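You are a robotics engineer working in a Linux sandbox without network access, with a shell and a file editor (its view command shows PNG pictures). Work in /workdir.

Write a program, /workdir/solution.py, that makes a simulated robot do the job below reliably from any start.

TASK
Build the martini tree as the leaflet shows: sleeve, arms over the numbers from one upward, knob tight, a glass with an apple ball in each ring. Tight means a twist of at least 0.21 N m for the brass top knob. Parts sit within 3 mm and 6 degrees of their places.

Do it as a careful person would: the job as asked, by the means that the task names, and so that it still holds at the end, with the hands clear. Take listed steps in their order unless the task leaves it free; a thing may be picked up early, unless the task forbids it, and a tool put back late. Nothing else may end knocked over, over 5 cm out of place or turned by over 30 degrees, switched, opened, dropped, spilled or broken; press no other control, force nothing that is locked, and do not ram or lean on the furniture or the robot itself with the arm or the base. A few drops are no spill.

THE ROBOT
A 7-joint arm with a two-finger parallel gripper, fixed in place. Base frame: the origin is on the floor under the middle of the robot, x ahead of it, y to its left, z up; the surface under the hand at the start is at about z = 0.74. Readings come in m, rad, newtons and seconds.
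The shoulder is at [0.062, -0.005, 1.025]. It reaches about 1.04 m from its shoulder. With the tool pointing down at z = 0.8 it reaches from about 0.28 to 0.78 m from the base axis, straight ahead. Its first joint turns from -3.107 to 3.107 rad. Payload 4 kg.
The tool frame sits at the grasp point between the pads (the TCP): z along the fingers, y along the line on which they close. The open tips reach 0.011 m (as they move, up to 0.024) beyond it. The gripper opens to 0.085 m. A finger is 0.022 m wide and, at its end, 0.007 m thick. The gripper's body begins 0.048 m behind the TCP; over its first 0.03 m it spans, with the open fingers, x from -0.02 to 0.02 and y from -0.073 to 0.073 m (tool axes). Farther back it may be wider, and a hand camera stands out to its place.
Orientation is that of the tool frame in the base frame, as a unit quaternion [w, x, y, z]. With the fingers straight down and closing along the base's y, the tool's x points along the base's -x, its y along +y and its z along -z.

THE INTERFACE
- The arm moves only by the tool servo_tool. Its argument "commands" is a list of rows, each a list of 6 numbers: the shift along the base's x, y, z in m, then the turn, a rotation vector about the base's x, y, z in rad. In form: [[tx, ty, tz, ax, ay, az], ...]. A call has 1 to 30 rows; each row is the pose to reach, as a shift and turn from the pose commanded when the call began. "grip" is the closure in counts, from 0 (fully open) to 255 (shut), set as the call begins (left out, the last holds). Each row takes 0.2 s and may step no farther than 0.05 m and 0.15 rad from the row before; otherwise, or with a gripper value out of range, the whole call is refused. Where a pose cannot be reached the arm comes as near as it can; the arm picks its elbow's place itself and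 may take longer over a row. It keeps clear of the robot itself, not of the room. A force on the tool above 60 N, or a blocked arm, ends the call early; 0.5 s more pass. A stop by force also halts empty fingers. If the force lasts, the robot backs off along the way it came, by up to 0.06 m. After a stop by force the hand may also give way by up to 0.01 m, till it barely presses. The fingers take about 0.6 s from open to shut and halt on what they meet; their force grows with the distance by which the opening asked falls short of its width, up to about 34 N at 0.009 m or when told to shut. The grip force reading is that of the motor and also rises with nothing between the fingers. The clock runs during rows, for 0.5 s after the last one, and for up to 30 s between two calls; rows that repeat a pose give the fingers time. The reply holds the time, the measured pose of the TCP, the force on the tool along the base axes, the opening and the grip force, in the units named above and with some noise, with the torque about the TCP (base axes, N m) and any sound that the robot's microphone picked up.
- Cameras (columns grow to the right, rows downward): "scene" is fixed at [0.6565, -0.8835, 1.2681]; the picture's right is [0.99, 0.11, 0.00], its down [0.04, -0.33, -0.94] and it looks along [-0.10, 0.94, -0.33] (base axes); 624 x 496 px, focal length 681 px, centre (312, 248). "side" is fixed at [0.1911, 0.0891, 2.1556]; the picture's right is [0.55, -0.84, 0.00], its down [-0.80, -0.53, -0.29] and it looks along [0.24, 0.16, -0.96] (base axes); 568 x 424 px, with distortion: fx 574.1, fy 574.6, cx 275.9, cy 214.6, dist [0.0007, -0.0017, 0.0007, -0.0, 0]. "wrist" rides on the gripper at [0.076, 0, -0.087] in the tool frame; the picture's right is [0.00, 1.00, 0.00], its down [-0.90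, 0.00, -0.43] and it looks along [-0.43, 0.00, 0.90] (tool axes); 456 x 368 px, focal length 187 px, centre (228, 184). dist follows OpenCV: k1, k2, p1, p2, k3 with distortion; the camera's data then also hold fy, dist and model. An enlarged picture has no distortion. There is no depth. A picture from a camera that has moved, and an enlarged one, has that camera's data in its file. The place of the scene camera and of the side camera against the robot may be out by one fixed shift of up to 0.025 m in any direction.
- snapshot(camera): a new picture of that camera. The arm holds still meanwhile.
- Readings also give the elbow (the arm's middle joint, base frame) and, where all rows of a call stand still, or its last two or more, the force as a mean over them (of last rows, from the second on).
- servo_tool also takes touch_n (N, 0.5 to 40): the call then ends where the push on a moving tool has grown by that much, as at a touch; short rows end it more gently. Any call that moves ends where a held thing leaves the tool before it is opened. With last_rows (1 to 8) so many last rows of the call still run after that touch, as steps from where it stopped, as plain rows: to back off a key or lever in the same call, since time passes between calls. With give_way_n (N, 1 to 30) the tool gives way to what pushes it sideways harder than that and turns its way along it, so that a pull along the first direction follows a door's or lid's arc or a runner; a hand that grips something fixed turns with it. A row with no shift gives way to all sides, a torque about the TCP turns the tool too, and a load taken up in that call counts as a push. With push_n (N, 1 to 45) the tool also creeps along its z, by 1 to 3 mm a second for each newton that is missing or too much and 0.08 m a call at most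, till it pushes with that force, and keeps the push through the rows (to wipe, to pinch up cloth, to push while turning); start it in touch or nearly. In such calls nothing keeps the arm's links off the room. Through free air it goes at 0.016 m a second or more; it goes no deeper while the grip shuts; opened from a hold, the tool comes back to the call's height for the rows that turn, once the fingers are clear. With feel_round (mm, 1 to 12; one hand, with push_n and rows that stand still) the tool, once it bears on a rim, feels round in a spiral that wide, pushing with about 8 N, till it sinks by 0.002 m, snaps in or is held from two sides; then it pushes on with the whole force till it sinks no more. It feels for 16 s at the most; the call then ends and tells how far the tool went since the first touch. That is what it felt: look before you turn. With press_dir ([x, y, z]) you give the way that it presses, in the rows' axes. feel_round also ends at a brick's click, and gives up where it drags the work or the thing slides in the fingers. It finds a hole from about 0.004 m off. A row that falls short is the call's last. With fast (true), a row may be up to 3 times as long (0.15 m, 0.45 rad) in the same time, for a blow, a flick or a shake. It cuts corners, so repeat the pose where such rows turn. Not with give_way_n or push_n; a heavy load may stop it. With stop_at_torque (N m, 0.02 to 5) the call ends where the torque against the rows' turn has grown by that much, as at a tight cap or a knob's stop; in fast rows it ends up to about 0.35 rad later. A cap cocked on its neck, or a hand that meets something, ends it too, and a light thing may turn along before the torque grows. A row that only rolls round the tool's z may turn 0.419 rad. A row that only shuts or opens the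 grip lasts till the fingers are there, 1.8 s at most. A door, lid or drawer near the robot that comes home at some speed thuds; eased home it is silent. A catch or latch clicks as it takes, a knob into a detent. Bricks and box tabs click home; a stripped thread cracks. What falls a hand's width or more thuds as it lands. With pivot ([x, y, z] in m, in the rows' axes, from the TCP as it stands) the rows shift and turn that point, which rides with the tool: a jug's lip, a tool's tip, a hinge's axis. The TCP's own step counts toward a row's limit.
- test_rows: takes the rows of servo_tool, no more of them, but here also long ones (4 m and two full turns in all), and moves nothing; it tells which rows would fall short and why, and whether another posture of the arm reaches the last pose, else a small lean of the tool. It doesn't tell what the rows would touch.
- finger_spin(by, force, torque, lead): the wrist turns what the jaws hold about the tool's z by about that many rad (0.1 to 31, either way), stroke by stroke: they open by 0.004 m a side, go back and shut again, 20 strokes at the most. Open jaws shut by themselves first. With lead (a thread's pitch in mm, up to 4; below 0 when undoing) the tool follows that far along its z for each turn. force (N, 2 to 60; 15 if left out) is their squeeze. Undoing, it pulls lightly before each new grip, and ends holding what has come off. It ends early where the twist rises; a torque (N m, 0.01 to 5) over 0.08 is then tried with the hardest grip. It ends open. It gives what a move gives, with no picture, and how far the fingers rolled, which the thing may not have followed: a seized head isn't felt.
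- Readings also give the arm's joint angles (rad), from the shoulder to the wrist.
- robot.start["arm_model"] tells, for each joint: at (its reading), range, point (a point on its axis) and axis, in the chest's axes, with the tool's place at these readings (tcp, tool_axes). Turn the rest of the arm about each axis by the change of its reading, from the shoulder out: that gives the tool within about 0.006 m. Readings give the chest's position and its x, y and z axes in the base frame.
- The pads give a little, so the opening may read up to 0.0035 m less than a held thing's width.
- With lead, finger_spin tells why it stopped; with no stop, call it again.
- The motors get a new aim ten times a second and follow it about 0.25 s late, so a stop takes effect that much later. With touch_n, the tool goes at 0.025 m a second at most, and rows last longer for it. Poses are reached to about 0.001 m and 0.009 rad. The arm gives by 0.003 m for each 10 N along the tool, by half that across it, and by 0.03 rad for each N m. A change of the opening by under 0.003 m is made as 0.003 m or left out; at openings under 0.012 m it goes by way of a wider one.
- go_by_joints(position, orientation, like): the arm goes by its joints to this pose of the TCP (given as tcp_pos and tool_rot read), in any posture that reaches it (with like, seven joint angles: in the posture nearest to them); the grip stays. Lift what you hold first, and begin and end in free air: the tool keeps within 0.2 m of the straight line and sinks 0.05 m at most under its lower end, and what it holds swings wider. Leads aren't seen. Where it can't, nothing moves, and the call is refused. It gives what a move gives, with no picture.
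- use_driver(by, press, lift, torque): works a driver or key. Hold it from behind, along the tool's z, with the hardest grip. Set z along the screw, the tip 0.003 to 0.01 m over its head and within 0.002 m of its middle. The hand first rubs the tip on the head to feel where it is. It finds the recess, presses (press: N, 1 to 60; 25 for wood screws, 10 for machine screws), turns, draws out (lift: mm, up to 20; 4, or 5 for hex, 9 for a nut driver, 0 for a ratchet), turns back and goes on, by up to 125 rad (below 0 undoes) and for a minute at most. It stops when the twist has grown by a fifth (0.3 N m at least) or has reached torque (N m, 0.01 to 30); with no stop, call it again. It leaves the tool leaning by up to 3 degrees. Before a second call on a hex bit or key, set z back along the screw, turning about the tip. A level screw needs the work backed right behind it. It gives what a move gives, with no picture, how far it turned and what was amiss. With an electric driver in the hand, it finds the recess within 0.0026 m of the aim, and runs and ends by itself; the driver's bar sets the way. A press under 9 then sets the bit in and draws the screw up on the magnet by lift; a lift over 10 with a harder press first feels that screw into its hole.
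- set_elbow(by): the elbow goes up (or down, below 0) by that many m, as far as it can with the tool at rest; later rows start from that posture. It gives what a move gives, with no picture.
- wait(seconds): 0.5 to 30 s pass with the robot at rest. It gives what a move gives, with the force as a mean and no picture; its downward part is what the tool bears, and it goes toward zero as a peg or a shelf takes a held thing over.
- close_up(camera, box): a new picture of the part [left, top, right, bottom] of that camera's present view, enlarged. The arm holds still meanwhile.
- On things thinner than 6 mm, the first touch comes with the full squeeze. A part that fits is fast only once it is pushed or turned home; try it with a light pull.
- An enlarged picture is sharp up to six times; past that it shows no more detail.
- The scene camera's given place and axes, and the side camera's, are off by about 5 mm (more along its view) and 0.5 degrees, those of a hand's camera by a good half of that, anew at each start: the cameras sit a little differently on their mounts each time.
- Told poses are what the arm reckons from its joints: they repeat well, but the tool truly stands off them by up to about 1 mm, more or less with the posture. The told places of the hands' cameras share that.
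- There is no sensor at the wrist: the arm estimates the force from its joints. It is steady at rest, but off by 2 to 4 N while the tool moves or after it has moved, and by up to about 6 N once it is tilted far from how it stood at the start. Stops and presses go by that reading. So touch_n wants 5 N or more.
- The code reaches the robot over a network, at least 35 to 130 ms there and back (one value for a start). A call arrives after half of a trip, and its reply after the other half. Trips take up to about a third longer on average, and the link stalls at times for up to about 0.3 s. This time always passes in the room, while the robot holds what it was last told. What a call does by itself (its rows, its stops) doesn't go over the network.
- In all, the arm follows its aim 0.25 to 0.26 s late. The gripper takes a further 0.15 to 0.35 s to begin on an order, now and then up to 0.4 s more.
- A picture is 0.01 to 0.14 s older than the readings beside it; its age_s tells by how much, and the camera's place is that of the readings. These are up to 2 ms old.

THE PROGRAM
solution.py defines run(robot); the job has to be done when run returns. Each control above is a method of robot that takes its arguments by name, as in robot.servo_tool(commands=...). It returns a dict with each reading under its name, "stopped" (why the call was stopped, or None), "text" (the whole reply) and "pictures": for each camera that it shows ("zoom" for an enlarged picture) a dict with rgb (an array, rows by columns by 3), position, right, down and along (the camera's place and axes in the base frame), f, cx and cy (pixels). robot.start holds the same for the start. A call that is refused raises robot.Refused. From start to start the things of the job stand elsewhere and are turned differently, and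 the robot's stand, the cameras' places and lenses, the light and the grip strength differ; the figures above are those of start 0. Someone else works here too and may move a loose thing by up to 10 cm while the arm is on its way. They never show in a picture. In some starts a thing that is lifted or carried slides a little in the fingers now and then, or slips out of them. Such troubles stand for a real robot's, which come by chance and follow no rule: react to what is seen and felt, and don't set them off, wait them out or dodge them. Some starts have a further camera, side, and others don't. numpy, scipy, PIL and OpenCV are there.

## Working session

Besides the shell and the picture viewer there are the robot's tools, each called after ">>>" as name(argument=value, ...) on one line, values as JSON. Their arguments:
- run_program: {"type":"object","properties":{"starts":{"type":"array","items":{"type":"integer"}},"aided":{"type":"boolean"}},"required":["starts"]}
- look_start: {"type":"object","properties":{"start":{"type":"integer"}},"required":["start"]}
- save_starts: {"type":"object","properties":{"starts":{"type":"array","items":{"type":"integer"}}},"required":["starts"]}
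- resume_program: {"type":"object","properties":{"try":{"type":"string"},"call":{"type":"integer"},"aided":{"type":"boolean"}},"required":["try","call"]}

Start 0 reads:
clock: 0.0
tcp_pos: [0.4712, 0.2705, 1.0201]
tool_rot: [-0.001, 0.001, 1.0, 0.0]
ft_force: [0.0, 0.0, 0.0]
torque: [0.0, 0.0, 0.0]
gripper_width: 0.0851
grip_force: 0.0
joint angles: [0.407, 0.478, -0.279, 1.337, 0.131, 1.346, 2.454]
elbow: [0.239, 0.071, 1.3991]
chest position: [-0.0, -0.0002, 1.0249]
chest axes: [[1.0, 0.0, 0.0], [0.0, 1.0, 0.0], [0.0, 0.0, 1.0]]
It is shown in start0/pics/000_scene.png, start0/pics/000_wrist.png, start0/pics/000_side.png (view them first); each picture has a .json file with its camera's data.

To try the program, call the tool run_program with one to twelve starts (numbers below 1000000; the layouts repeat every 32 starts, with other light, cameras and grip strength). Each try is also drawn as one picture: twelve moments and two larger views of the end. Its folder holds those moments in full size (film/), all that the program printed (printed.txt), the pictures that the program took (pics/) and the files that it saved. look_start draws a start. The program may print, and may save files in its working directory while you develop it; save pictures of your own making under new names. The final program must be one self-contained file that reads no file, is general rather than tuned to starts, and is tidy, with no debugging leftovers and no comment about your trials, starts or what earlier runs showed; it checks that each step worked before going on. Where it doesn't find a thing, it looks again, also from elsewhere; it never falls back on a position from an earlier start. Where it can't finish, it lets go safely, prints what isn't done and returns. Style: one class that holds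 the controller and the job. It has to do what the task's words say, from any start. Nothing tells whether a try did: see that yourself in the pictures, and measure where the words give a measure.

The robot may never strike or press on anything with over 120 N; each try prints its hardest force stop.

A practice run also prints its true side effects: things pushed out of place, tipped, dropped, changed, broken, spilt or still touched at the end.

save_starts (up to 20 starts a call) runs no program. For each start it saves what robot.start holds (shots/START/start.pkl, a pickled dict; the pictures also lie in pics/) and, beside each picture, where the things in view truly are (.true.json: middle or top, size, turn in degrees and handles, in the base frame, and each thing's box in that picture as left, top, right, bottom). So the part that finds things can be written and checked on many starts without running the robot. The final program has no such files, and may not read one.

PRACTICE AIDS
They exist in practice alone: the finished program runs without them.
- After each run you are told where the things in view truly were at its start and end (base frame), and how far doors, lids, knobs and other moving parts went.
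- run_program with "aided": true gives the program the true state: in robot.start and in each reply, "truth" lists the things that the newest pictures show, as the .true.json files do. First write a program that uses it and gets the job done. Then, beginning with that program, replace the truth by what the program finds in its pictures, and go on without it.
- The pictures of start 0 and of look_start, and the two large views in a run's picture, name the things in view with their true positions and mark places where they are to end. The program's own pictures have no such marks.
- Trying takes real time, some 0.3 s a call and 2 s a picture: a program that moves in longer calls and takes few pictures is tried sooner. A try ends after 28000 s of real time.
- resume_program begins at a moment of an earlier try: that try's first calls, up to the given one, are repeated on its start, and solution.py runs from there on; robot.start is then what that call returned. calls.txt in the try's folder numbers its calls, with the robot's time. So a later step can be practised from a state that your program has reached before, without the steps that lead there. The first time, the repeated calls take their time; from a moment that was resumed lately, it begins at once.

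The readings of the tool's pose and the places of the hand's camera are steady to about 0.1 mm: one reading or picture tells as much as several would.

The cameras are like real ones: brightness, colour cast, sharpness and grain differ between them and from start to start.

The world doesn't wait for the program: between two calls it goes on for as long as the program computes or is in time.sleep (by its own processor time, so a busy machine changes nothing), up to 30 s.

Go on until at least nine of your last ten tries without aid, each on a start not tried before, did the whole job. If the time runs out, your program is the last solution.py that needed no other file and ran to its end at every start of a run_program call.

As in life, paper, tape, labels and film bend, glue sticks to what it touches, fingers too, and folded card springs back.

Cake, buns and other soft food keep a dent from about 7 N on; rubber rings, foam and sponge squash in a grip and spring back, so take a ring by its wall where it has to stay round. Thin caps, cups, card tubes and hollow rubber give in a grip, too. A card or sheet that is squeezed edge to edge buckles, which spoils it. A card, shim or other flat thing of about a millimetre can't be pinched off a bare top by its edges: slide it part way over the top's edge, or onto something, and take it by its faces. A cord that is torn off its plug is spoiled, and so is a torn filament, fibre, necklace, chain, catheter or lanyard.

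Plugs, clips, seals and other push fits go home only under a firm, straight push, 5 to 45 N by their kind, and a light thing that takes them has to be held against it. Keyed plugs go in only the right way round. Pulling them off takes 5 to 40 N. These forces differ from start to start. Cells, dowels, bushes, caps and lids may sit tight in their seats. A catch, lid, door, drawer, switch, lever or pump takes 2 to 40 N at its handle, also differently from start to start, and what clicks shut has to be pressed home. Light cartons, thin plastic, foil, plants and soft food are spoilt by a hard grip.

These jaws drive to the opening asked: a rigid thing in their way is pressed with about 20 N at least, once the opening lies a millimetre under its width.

```bash
cd /workdir; ls -laR . | head -50; nproc; free -g; python3 -c "import sys, numpy, scipy, cv2, PIL; print(sys.version, numpy.__version__, scipy.__version__, cv2.__version__)"; pip list 2>/dev/null
```

```text
.:
total 16
drwxr-xr-x  4 agent agent 4096 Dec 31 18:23 .
drwxr-xr-x 22 root  root  4096 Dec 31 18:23 ..
drwxr-xr-x  2 agent agent 4096 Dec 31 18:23 pics
drwxr-xr-x  3 agent agent 4096 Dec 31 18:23 start0

./pics:
total 8
drwxr-xr-x 2 agent agent 4096 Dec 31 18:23 .
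drwxr-xr-x 4 agent agent 4096 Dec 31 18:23 ..

./start0:
total 12
drwxr-xr-x 3 agent agent 4096 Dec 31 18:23 .
drwxr-xr-x 4 agent agent 4096 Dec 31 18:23 ..
drwxr-xr-x 2 agent agent 4096 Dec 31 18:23 pics

./start0/pics:
total 1096
drwxr-xr-x 2 agent agent   4096 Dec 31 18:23 .
drwxr-xr-x 3 agent agent   4096 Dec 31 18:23 ..
-rw-r--r-- 1 agent agent    197 Jan  1  1970 000_scene.json
-rw-r--r-- 1 agent agent 488214 Jan  1  1970 000_scene.png
-rw-r--r-- 1 agent agent    274 Jan  1  1970 000_side.json
-rw-r--r-- 1 agent agent 312852 Jan  1  1970 000_side.png
-rw-r--r-- 1 agent agent    194 Jan  1  1970 000_wrist.json
-rw-r--r-- 1 agent agent 293263 Jan  1  1970 000_wrist.png
2
               total        used        free      shared  buff/cache   available
Mem:               3           0           3           0           0           3
Swap:              0           0           0
3.13.15 (main, Aug  5 2026, 12:25:43) [GCC 15.3.0] 2.3.5 1.16.1 4.12.0
```

View /workdir/start0/pics/000_scene.png

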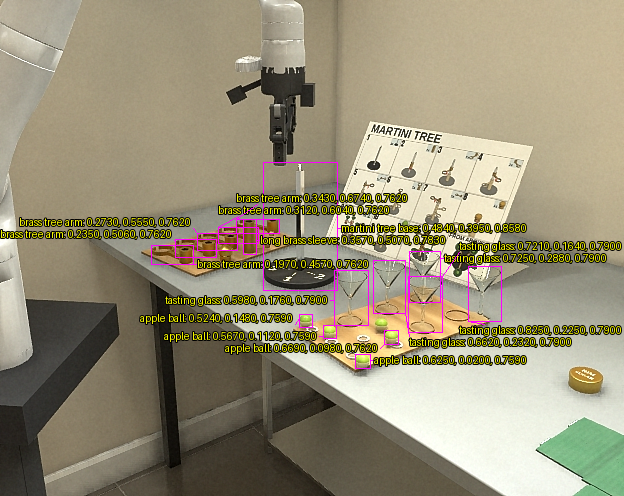

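View /workdir/start0/pics/000_wrist.png

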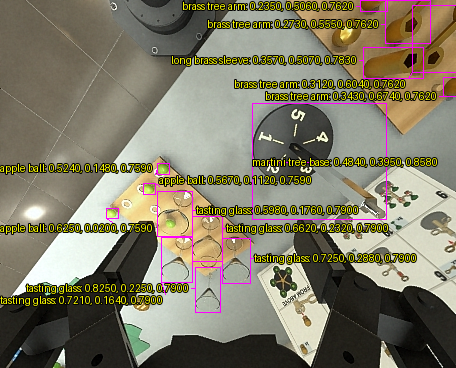

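View /workdir/start0/pics/000_side.png

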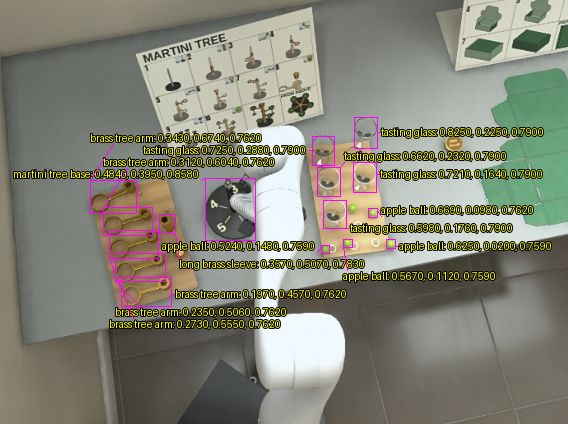

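>>> save_starts(starts=[0,1,2,3,4,5,6,7,8,9,10,11,12,13,14,15])

```text
shots/0: start.pkl, pics/000_scene.true.json, pics/000_wrist.true.json, pics/000_side.true.json
shots/1: start.pkl, pics/000_scene.true.json, pics/000_wrist.true.json, pics/000_side.true.json
shots/2: start.pkl, pics/000_scene.true.json, pics/000_wrist.true.json, pics/000_side.true.json
shots/3: start.pkl, pics/000_scene.true.json, pics/000_wrist.true.json, pics/000_side.true.json
shots/4: start.pkl, pics/000_scene.true.json, pics/000_wrist.true.json, pics/000_side.true.json
shots/5: start.pkl, pics/000_scene.true.json, pics/000_wrist.true.json, pics/000_side.true.json
shots/6: start.pkl, pics/000_scene.true.json, pics/000_wrist.true.json, pics/000_side.true.json
shots/7: start.pkl, pics/000_scene.true.json, pics/000_wrist.true.json, pics/000_side.true.json
shots/8: start.pkl, pics/000_scene.true.json, pics/000_wrist.true.json, pics/000_side.true.json
shots/9: start.pkl, pics/000_scene.true.json, pics/000_wrist.true.json, pics/000_side.true.json
shots/10: start.pkl, pics/000_scene.true.json, pics/000_wrist.true.json, pics/000_side.true.json
shots/11: start.pkl, pics/000_scene.true.json, pics/000_wrist.true.json, pics/000_side.true.json
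shots/12: start.pkl, pics/000_scene.true.json, pics/000_wrist.true.json, pics/000_side.true.json
shots/13: start.pkl, pics/000_scene.true.json, pics/000_wrist.true.json, pics/000_side.true.json
shots/14: start.pkl, pics/000_scene.true.json, pics/000_wrist.true.json, pics/000_side.true.json
shots/15: start.pkl, pics/000_scene.true.json, pics/000_wrist.true.json, pics/000_side.true.json
```

```bash
cd /workdir; cat start0/pics/*.json; ls -R shots | head -40
```

```text
{"position": [0.6565, -0.8835, 1.2681], "right": [0.9939, 0.1099, 0.0], "down": [0.0364, -0.3287, -0.9437], "along": [-0.1037, 0.938, -0.3307], "f": 681.4, "cx": 312.0, "cy": 248.0, "age_s": 0.042}{"position": [0.1911, 0.0891, 2.1556], "right": [0.5495, -0.8355, 0.0], "down": [-0.8005, -0.5265, -0.2862], "along": [0.2391, 0.1573, -0.9582], "f": 574.1, "cx": 275.9, "cy": 214.6, "fy": 574.6, "dist": [0.0007, -0.0017, 0.0007, -0.0, 0], "model": "radial", "age_s": 0.034}{"position": [0.3962, 0.2712, 1.1067], "right": [0.0003, 1.0, 0.0025], "down": [0.9024, -0.0013, 0.4309], "along": [0.4309, 0.0021, -0.9024], "f": 186.9, "cx": 228.0, "cy": 184.0, "age_s": 0.04}shots:
0
1
10
11
12
13
14
15
2
3
4
5
6
7
8
9

shots/0:
pics
start.pkl

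shots/0/pics:
000_scene.json
000_scene.png
000_scene.true.json
000_side.json
000_side.png
000_side.true.json
000_wrist.json
000_wrist.png
000_wrist.true.json

shots/1:
pics
start.pkl

shots/1/pics:
000_scene.json
000_scene.png
```

>>> save_starts(starts=[16,17,18,19,20,21,22,23,24,25,26,27,28,29,30,31])

```text
shots/16: start.pkl, pics/000_scene.true.json, pics/000_wrist.true.json, pics/000_side.true.json
shots/17: start.pkl, pics/000_scene.true.json, pics/000_wrist.true.json, pics/000_side.true.json
shots/18: start.pkl, pics/000_scene.true.json, pics/000_wrist.true.json, pics/000_side.true.json
shots/19: start.pkl, pics/000_scene.true.json, pics/000_wrist.true.json, pics/000_side.true.json
shots/20: start.pkl, pics/000_scene.true.json, pics/000_wrist.true.json, pics/000_side.true.json
shots/21: start.pkl, pics/000_scene.true.json, pics/000_wrist.true.json, pics/000_side.true.json
shots/22: start.pkl, pics/000_scene.true.json, pics/000_wrist.true.json, pics/000_side.true.json
shots/23: start.pkl, pics/000_scene.true.json, pics/000_wrist.true.json, pics/000_side.true.json
shots/24: start.pkl, pics/000_scene.true.json, pics/000_wrist.true.json, pics/000_side.true.json
shots/25: start.pkl, pics/000_scene.true.json, pics/000_wrist.true.json, pics/000_side.true.json
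shots/26: start.pkl, pics/000_scene.true.json, pics/000_wrist.true.json, pics/000_side.true.json
shots/27: start.pkl, pics/000_scene.true.json, pics/000_wrist.true.json, pics/000_side.true.json
shots/28: start.pkl, pics/000_scene.true.json, pics/000_wrist.true.json, pics/000_side.true.json
shots/29: start.pkl, pics/000_scene.true.json, pics/000_wrist.true.json, pics/000_side.true.json
shots/30: start.pkl, pics/000_scene.true.json, pics/000_wrist.true.json, pics/000_side.true.json
shots/31: start.pkl, pics/000_scene.true.json, pics/000_wrist.true.json, pics/000_side.true.json
```

```bash
cd /workdir; cat shots/0/pics/000_side.true.json; echo; python3 -c "
import pickle
d=pickle.load(open('shots/0/start.pkl','rb'))
for k,v in d.items():
    if k=='pictures':
        for c,p in v.items(): print(c,{a:(b if a!='rgb' else b.shape) for a,b in p.items()})
    else: print(k,v)
"
```

```text
{"time_s": 0.0, "things": [{"name": "martini tree base", "centre": [0.484, 0.395, 0.858], "size": [0.15, 0.15, 0.237], "yaw": -18.0, "tilt": 0, "foot_top_z": [0.74, 0.977], "box": [205, 178, 255, 240]}, {"name": "long brass sleeve", "centre": [0.357, 0.507, 0.783], "size": [0.028, 0.028, 0.07], "yaw": -107.0, "tilt": 0, "foot_top_z": [0.748, 0.818], "box": [159, 214, 175, 233]}, {"name": "brass tree arm", "centre": [0.197, 0.457, 0.762], "size": [0.123, 0.048, 0.028], "yaw": 142.0, "tilt": 0, "foot_top_z": [0.748, 0.776], "box": [121, 277, 171, 306]}, {"name": "tasting glass", "centre": [0.725, 0.288, 0.79], "size": [0.056, 0.056, 0.085], "yaw": -49.0, "tilt": 0, "foot_top_z": [0.748, 0.833], "box": [312, 136, 334, 165]}, {"name": "apple ball", "centre": [0.625, 0.02, 0.759], "size": [0.022, 0.022, 0.022], "yaw": 128.0, "tilt": 0, "foot_top_z": [0.748, 0.77], "box": [386, 239, 395, 248]}, {"name":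 "brass tree arm", "centre": [0.235, 0.506, 0.762], "size": [0.123, 0.048, 0.028], "yaw": 142.0, "tilt": 0, "foot_top_z": [0.748, 0.776], "box": [115, 253, 165, 281]}, {"name": "tasting glass", "centre": [0.662, 0.232, 0.79], "size": [0.056, 0.056, 0.085], "yaw": -49.0, "tilt": 0, "foot_top_z": [0.748, 0.833], "box": [317, 167, 340, 196]}, {"name": "apple ball", "centre": [0.669, 0.098, 0.762], "size": [0.022, 0.022, 0.022], "yaw": 29.0, "tilt": 0, "foot_top_z": [0.751, 0.773], "box": [368, 208, 377, 217]}, {"name": "brass tree arm", "centre": [0.273, 0.555, 0.762], "size": [0.123, 0.048, 0.028], "yaw": 142.0, "tilt": 0, "foot_top_z": [0.748, 0.776], "box": [109, 230, 158, 258]}, {"name": "tasting glass", "centre": [0.598, 0.176, 0.79], "size": [0.056, 0.056, 0.085], "yaw": -49.0, "tilt": 0, "foot_top_z": [0.748, 0.833], "box": [323, 200, 346, 228]}, {"name": "apple ball", "centre": [0.524, 0.148, 0.759], "size": [0.022, 0.022, 0.022], "yaw": 39.0, "tilt": 0, "foot_top_z": [0.748, 0.77], "box": [321, 245, 329, 253]}, {"name": "brass tree arm", "centre": [0.312, 0.604, 0.762], "size": [0.123, 0.048, 0.028], "yaw": 142.0, "tilt": 0, "foot_top_z": [0.748, 0.776], "box": [103, 207, 152, 235]}, {"name": "tasting glass", "centre": [0.825, 0.225, 0.79], "size": [0.056, 0.056, 0.085], "yaw": 10.0, "tilt": 0, "foot_top_z": [0.748, 0.833], "box": [354, 117, 377, 148]}, {"name": "apple ball", "centre": [0.567, 0.112, 0.759], "size": [0.022, 0.022, 0.022], "yaw": -59.0, "tilt": 0, "foot_top_z": [0.748, 0.77], "box": [343, 239, 352, 247]}, {"name": "brass tree arm", "centre": [0.343, 0.674, 0.762], "size": [0.123, 0.048, 0.028], "yaw": 151.0, "tilt": 0, "foot_top_z": [0.748, 0.776], "box": [90, 180, 136, 213]}, {"name": "tasting glass", "centre": [0.721, 0.164, 0.79], "size": [0.056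, 0.056, 0.085], "yaw": -49.0, "tilt": 0, "foot_top_z": [0.748, 0.833], "box": [353, 162, 376, 192]}]}
stopped None
text clock: 0.0
tcp_pos: [0.4712, 0.2705, 1.0201]
tool_rot: [-0.001, 0.001, 1.0, 0.0]
ft_force: [0.0, 0.0, 0.0]
torque: [0.0, 0.0, 0.0]
gripper_width: 0.0851
grip_force: 0.0
joint angles: [0.407, 0.478, -0.279, 1.337, 0.131, 1.346, 2.454]
elbow: [0.239, 0.071, 1.3991]
chest position: [-0.0, -0.0002, 1.0249]
chest axes: [[1.0, 0.0, 0.0], [0.0, 1.0, 0.0], [0.0, 0.0, 1.0]]
clock 0.0
tcp_pos [0.4712, 0.2705, 1.0201]
tool_rot [-0.001, 0.001, 1.0, 0.0]
ft_force [0.0, 0.0, 0.0]
torque [0.0, 0.0, 0.0]
gripper_width 0.0851
grip_force 0.0
joint angles [0.407, 0.478, -0.279, 1.337, 0.131, 1.346, 2.454]
elbow [0.239, 0.071, 1.3991]
chest position [-0.0, -0.0002, 1.0249]
chest axes [[1.0, 0.0, 0.0], [0.0, 1.0, 0.0], [0.0, 0.0, 1.0]]
scene {'position': array([ 0.6565, -0.8835,  1.2681]), 'right': array([0.9939, 0.1099, 0.    ]), 'down': array([ 0.0364, -0.3287, -0.9437]), 'along': array([-0.1037,  0.938 , -0.3307]), 'f': 681.4, 'cx': 312.0, 'cy': 248.0, 'age_s': 0.042, 'rgb': (496, 624, 3)}
wrist {'position': array([0.3962, 0.2712, 1.1067]), 'right': array([3.0e-04, 1.0e+00, 2.5e-03]), 'down': array([ 0.9024, -0.0013,  0.4309]), 'along': array([ 0.4309,  0.0021, -0.9024]), 'f': 186.9, 'cx': 228.0, 'cy': 184.0, 'age_s': 0.04, 'rgb': (368, 456, 3)}
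side {'position': array([0.1911, 0.0891, 2.1556]), 'right': array([ 0.5495, -0.8355,  0.    ]), 'down': array([-0.8005, -0.5265, -0.2862]), 'along': array([ 0.2391,  0.1573, -0.9582]), 'f': 574.1, 'cx': 275.9, 'cy': 214.6, 'fy': 574.6, 'dist': array([ 0.0007, -0.0017,  0.0007, -0.    ,  0.    ]), 'model': 'radial', 'age_s': 0.034, 'rgb': (424, 568, 3)}
arm_model {'at': [0.40719, 0.47805, -0.27978, 1.33675, 0.13003, 1.34547, 2.45428], 'range': [[-3.05433, 3.05433], [-2.19911, 2.19911], [-3.05433, 3.05433], [0.03491, 2.53073], [-3.05433, 3.05433], [-2.04204, 2.04204], [-3.05433, 3.05433]], 'point': [[0.06, 0.0, -0.1284], [0.0621, -0.0049, 0.0], [0.1535, 0.0275, 0.1868], [0.2385, 0.0709, 0.3744], [0.3918, 0.2046, 0.3285], [0.4716, 0.2702, 0.3047], [0.4713, 0.2703, 0.1373]], 'axis': [[0.0, 0.0, 1.0], [-0.396, 0.9183, 0.0], [-0.4225, -0.1822, -0.8879], [-0.6057, 0.7855, 0.127], [-0.7539, -0.6176, 0.2242], [-0.6336, 0.7737, 0.0006], [0.001, 0.0, 1.0]], 'slides': [False, False, False, False, False, False, False], 'tcp': [0.4711, 0.2703, -0.0048], 'tool_axes': [[-1.0, 0.0011, 0.001], [0.0011, 1.0, 0.0], [-0.001, 0.0, -1.0]]}
```

```bash
cd /workdir; mkdir -p dev; cat > dev/montage.py <<'EOF'
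import pickle,cv2,numpy as np,sys
def load(s): return pickle.load(open(f'/workdir/shots/{s}/start.pkl','rb'))
for cam in ['scene','wrist','side']:
  for part in range(2):
    ims=[]
    for s in range(part*16,part*16+16):
        d=load(s)
        if cam in d['pictures']:
            im=cv2.resize(d['pictures'][cam]['rgb'][:,:,::-1],(480,380),interpolation=cv2.INTER_AREA)
        else: im=np.zeros((380,480,3),np.uint8)
        cv2.putText(im,str(s),(5,25),0,0.9,(0,0,255),2)
        ims.append(im)
    cv2.imwrite(f'/workdir/dev/m_{cam}{part}.png',np.vstack([np.hstack(ims[i*4:i*4+4]) for i in range(4)]))
for s in range(32):
    d=load(s)
    print(s,d['tcp_pos'],d['tool_rot'],d['chest position'],[(c,p['rgb'].shape[:2],p['f'],p.get('model')) for c,p in d['pictures'].items()], d['pictures']['scene']['position'])
EOF
python3 dev/montage.py
```

```text
0 [0.4712, 0.2705, 1.0201] [-0.001, 0.001, 1.0, 0.0] [-0.0, -0.0002, 1.0249] [('scene', (496, 624), 681.4, None), ('wrist', (368, 456), 186.9, None), ('side', (424, 568), 574.1, 'radial')] [ 0.6565 -0.8835  1.2681]
1 [0.5337, -0.0842, 1.038] [0.0, 0.0, 1.0, 0.001] [-0.0001, 0.0001, 1.0248] [('scene', (496, 624), 543.1, None), ('wrist', (368, 456), 186.9, None), ('side', (424, 568), 450.3, 'radial')] [ 0.1213 -0.9312  1.2715]
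2 [0.4538, 0.2992, 1.0287] [0.001, 0.0, 1.0, 0.0] [-0.0, 0.0, 1.0247] [('scene', (496, 624), 591.1, None), ('wrist', (368, 456), 186.9, None), ('side', (424, 568), 574.1, 'radial')] [ 0.8099 -0.6312  1.2041]
3 [0.4802, 0.2542, 1.0611] [0.0, 0.0, 1.0, 0.0] [-0.0001, 0.0002, 1.0249] [('scene', (496, 624), 607.6, None), ('wrist', (368, 456), 186.9, None), ('side', (424, 568), 574.1, 'radial')] [ 0.6294 -0.5744  1.2234]
4 [0.4956, -0.2216, 1.0085] [-0.001, 0.0, 1.0, 0.0] [-0.0001, 0.0001, 1.0247] [('scene', (496, 624), 638.2, None), ('wrist', (368, 456), 186.9, None), ('side', (424, 568), 408.0, 'radial')] [-0.1026 -0.7232  1.1886]
5 [0.1529, 0.4338, 1.0096] [0.0, 0.001, 1.0, 0.0] [-0.0001, -0.0001, 1.0247] [('scene', (496, 624), 577.5, None), ('wrist', (368, 456), 186.9, None), ('side', (424, 568), 464.0, 'radial')] [ 0.6533 -0.4631  1.15  ]
6 [0.1698, 0.4458, 1.0336] [0.0, -0.001, 1.0, 0.0] [0.0001, -0.0, 1.0247] [('scene', (496, 624), 561.6, None), ('wrist', (368, 456), 186.9, None), ('side', (424, 568), 514.2, 'radial')] [ 0.7661 -0.5274  1.2699]
7 [0.4589, 0.0308, 1.078] [0.001, 0.001, 1.0, -0.001] [-0.0001, -0.0001, 1.0247] [('scene', (496, 624), 681.4, None), ('wrist', (368, 456), 186.9, None), ('side', (424, 568), 488.9, 'radial')] [ 1.1189 -0.7988  1.3883]
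8 [0.4477, -0.0479, 1.0418] [-0.001, 0.0, 1.0, 0.0] [-0.0, -0.0, 1.0249] [('scene', (496, 624), 681.4, None), ('wrist', (368, 456), 186.9, None), ('side', (424, 568), 503.1, 'radial')] [ 1.0113 -0.7635  1.3182]
9 [0.5034, 0.0446, 1.0069] [0.0, 0.0, 1.0, 0.0] [-0.0001, 0.0, 1.0247] [('scene', (496, 624), 590.2, None), ('wrist', (368, 456), 186.9, None), ('side', (424, 568), 528.2, 'radial')] [ 0.8128 -0.4546  1.1969]
10 [0.5272, -0.1342, 1.0231] [0.001, 0.0, 1.0, 0.0] [-0.0001, 0.0001, 1.0248] [('scene', (496, 624), 559.5, None), ('wrist', (368, 456), 186.9, None), ('side', (424, 568), 564.4, 'radial')] [ 0.9439 -0.4735  1.0892]
11 [0.5315, 0.0099, 1.0337] [0.0, 0.0, 1.0, 0.0] [-0.0001, 0.0, 1.0248] [('scene', (496, 624), 592.3, None), ('wrist', (368, 456), 186.9, None), ('side', (424, 568), 385.7, 'radial')] [ 0.9017 -0.4776  1.1036]
12 [0.2226, 0.4019, 1.0147] [0.0, -0.001, 1.0, -0.001] [0.0, -0.0002, 1.0249] [('scene', (496, 624), 590.5, None), ('wrist', (368, 456), 186.9, None), ('side', (424, 568), 471.4, 'radial')] [ 0.5758 -0.5051  1.1873]
13 [0.4067, 0.1272, 1.0654] [0.001, 0.0, 1.0, 0.001] [0.0001, 0.0001, 1.0248] [('scene', (496, 624), 681.4, None), ('wrist', (368, 456), 186.9, None), ('side', (424, 568), 377.6, 'radial')] [ 0.5973 -0.8698  1.3832]
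14 [0.3492, 0.3001, 1.0684] [0.001, 0.0, 1.0, 0.0] [-0.0001, -0.0001, 1.0246] [('scene', (496, 624), 581.0, None), ('wrist', (368, 456), 186.9, None), ('side', (424, 568), 464.8, 'radial')] [ 0.7174 -0.6729  1.0973]
15 [0.3838, 0.2532, 1.0146] [0.0, 0.0, 1.0, 0.0] [0.0001, 0.0, 1.0248] [('scene', (496, 624), 681.4, None), ('wrist', (368, 456), 186.9, None), ('side', (424, 568), 475.8, 'radial')] [ 0.3611 -1.2132  1.2316]
16 [0.4654, -0.282, 1.0172] [0.001, 0.0, 1.0, -0.001] [0.0001, 0.0, 1.0248] [('scene', (496, 624), 521.3, None), ('wrist', (368, 456), 186.9, None), ('side', (424, 568), 574.1, 'radial')] [ 0.3293 -0.9601  1.2316]
17 [0.3303, 0.3204, 1.0362] [0.0, 0.001, 1.0, 0.0] [0.0, -0.0001, 1.0249] [('scene', (496, 624), 632.9, None), ('wrist', (368, 456), 186.9, None), ('side', (424, 568), 458.4, 'radial')] [ 0.7199 -0.6201  1.2537]
18 [0.3566, 0.2898, 1.0933] [0.0, -0.001, 1.0, -0.001] [-0.0001, -0.0001, 1.0249] [('scene', (496, 624), 591.4, None), ('wrist', (368, 456), 186.9, None), ('side', (424, 568), 457.9, 'radial')] [ 0.6299 -0.6164  1.2695]
19 [0.4824, 0.1476, 1.0017] [0.001, 0.0, 1.0, 0.0] [-0.0001, 0.0002, 1.0246] [('scene', (496, 624), 573.6, None), ('wrist', (368, 456), 186.9, None), ('side', (424, 568), 559.2, 'radial')] [ 0.478  -0.5171  1.2041]
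20 [0.0512, 0.4767, 0.9994] [0.0, 0.0, 1.0, 0.0] [-0.0, -0.0001, 1.0248] [('scene', (496, 624), 605.2, None), ('wrist', (368, 456), 186.9, None), ('side', (424, 568), 453.8, 'radial')] [ 0.5497 -0.3467  1.2495]
21 [0.2824, -0.363, 1.1028] [0.0, 0.0, 1.0, 0.0] [-0.0001, -0.0, 1.0246] [('scene', (496, 624), 681.4, None), ('wrist', (368, 456), 186.9, None), ('side', (424, 568), 414.4, 'radial')] [-0.0145 -1.1747  1.3848]
22 [0.4357, -0.0162, 1.0674] [0.001, 0.0, 1.0, 0.0] [0.0001, -0.0001, 1.0248] [('scene', (496, 624), 587.6, None), ('wrist', (368, 456), 186.9, None), ('side', (424, 568), 471.1, 'radial')] [ 0.5168 -0.493   1.1311]
23 [0.4933, -0.0293, 1.0655] [0.001, 0.001, 1.0, 0.0] [0.0002, -0.0001, 1.0247] [('scene', (496, 624), 681.4, None), ('wrist', (368, 456), 186.9, None), ('side', (424, 568), 574.1, 'radial')] [ 1.1007 -0.8093  1.4366]
24 [0.4454, 0.3117, 1.0464] [0.0, 0.0, 1.0, 0.0] [-0.0003, -0.0, 1.025] [('scene', (496, 624), 601.7, None), ('wrist', (368, 456), 186.9, None), ('side', (424, 568), 430.9, 'radial')] [ 0.3876 -0.3152  1.2561]
25 [0.4519, -0.1923, 1.0643] [0.0, 0.0, 1.0, 0.0] [0.0, -0.0001, 1.0249] [('scene', (496, 624), 564.3, None), ('wrist', (368, 456), 186.9, None), ('side', (424, 568), 570.1, 'radial')] [ 0.8631 -0.564   1.2539]
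26 [0.4485, -0.1011, 1.0783] [0.0, 0.0, 1.0, 0.0] [0.0001, 0.0001, 1.0249] [('scene', (496, 624), 603.6, None), ('wrist', (368, 456), 186.9, None), ('side', (424, 568), 476.9, 'radial')] [ 0.6036 -0.6336  1.0686]
27 [0.3994, 0.314, 1.0035] [-0.001, 0.001, 1.0, 0.0] [0.0, 0.0001, 1.0246] [('scene', (496, 624), 681.4, None), ('wrist', (368, 456), 186.9, None), ('side', (424, 568), 550.5, 'radial')] [ 0.2197 -1.0495  1.199 ]
28 [0.4512, 0.0886, 1.0479] [0.0, 0.0, 1.0, 0.0] [0.0001, -0.0, 1.0248] [('scene', (496, 624), 560.8, None), ('wrist', (368, 456), 186.9, None), ('side', (424, 568), 436.7, 'radial')] [ 0.7724 -0.5153  1.2688]
29 [0.4317, -0.1573, 1.0908] [0.0, 0.001, 1.0, 0.0] [0.0001, -0.0, 1.0248] [('scene', (496, 624), 540.9, None), ('wrist', (368, 456), 186.9, None), ('side', (424, 568), 416.5, 'radial')] [ 0.4512 -0.6248  1.2024]
30 [0.5358, -0.0899, 1.0111] [0.0, 0.0, 1.0, 0.001] [-0.0001, 0.0001, 1.0248] [('scene', (496, 624), 681.4, None), ('wrist', (368, 456), 186.9, None), ('side', (424, 568), 453.0, 'radial')] [-0.125  -1.3552  1.3249]
31 [0.5352, 0.0938, 1.0019] [0.0, 0.001, 1.0, -0.001] [0.0, 0.0, 1.0248] [('scene', (496, 624), 614.6, None), ('wrist', (368, 456), 186.9, None), ('side', (424, 568), 398.9, 'radial')] [ 0.6404 -0.5951  1.2102]
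```

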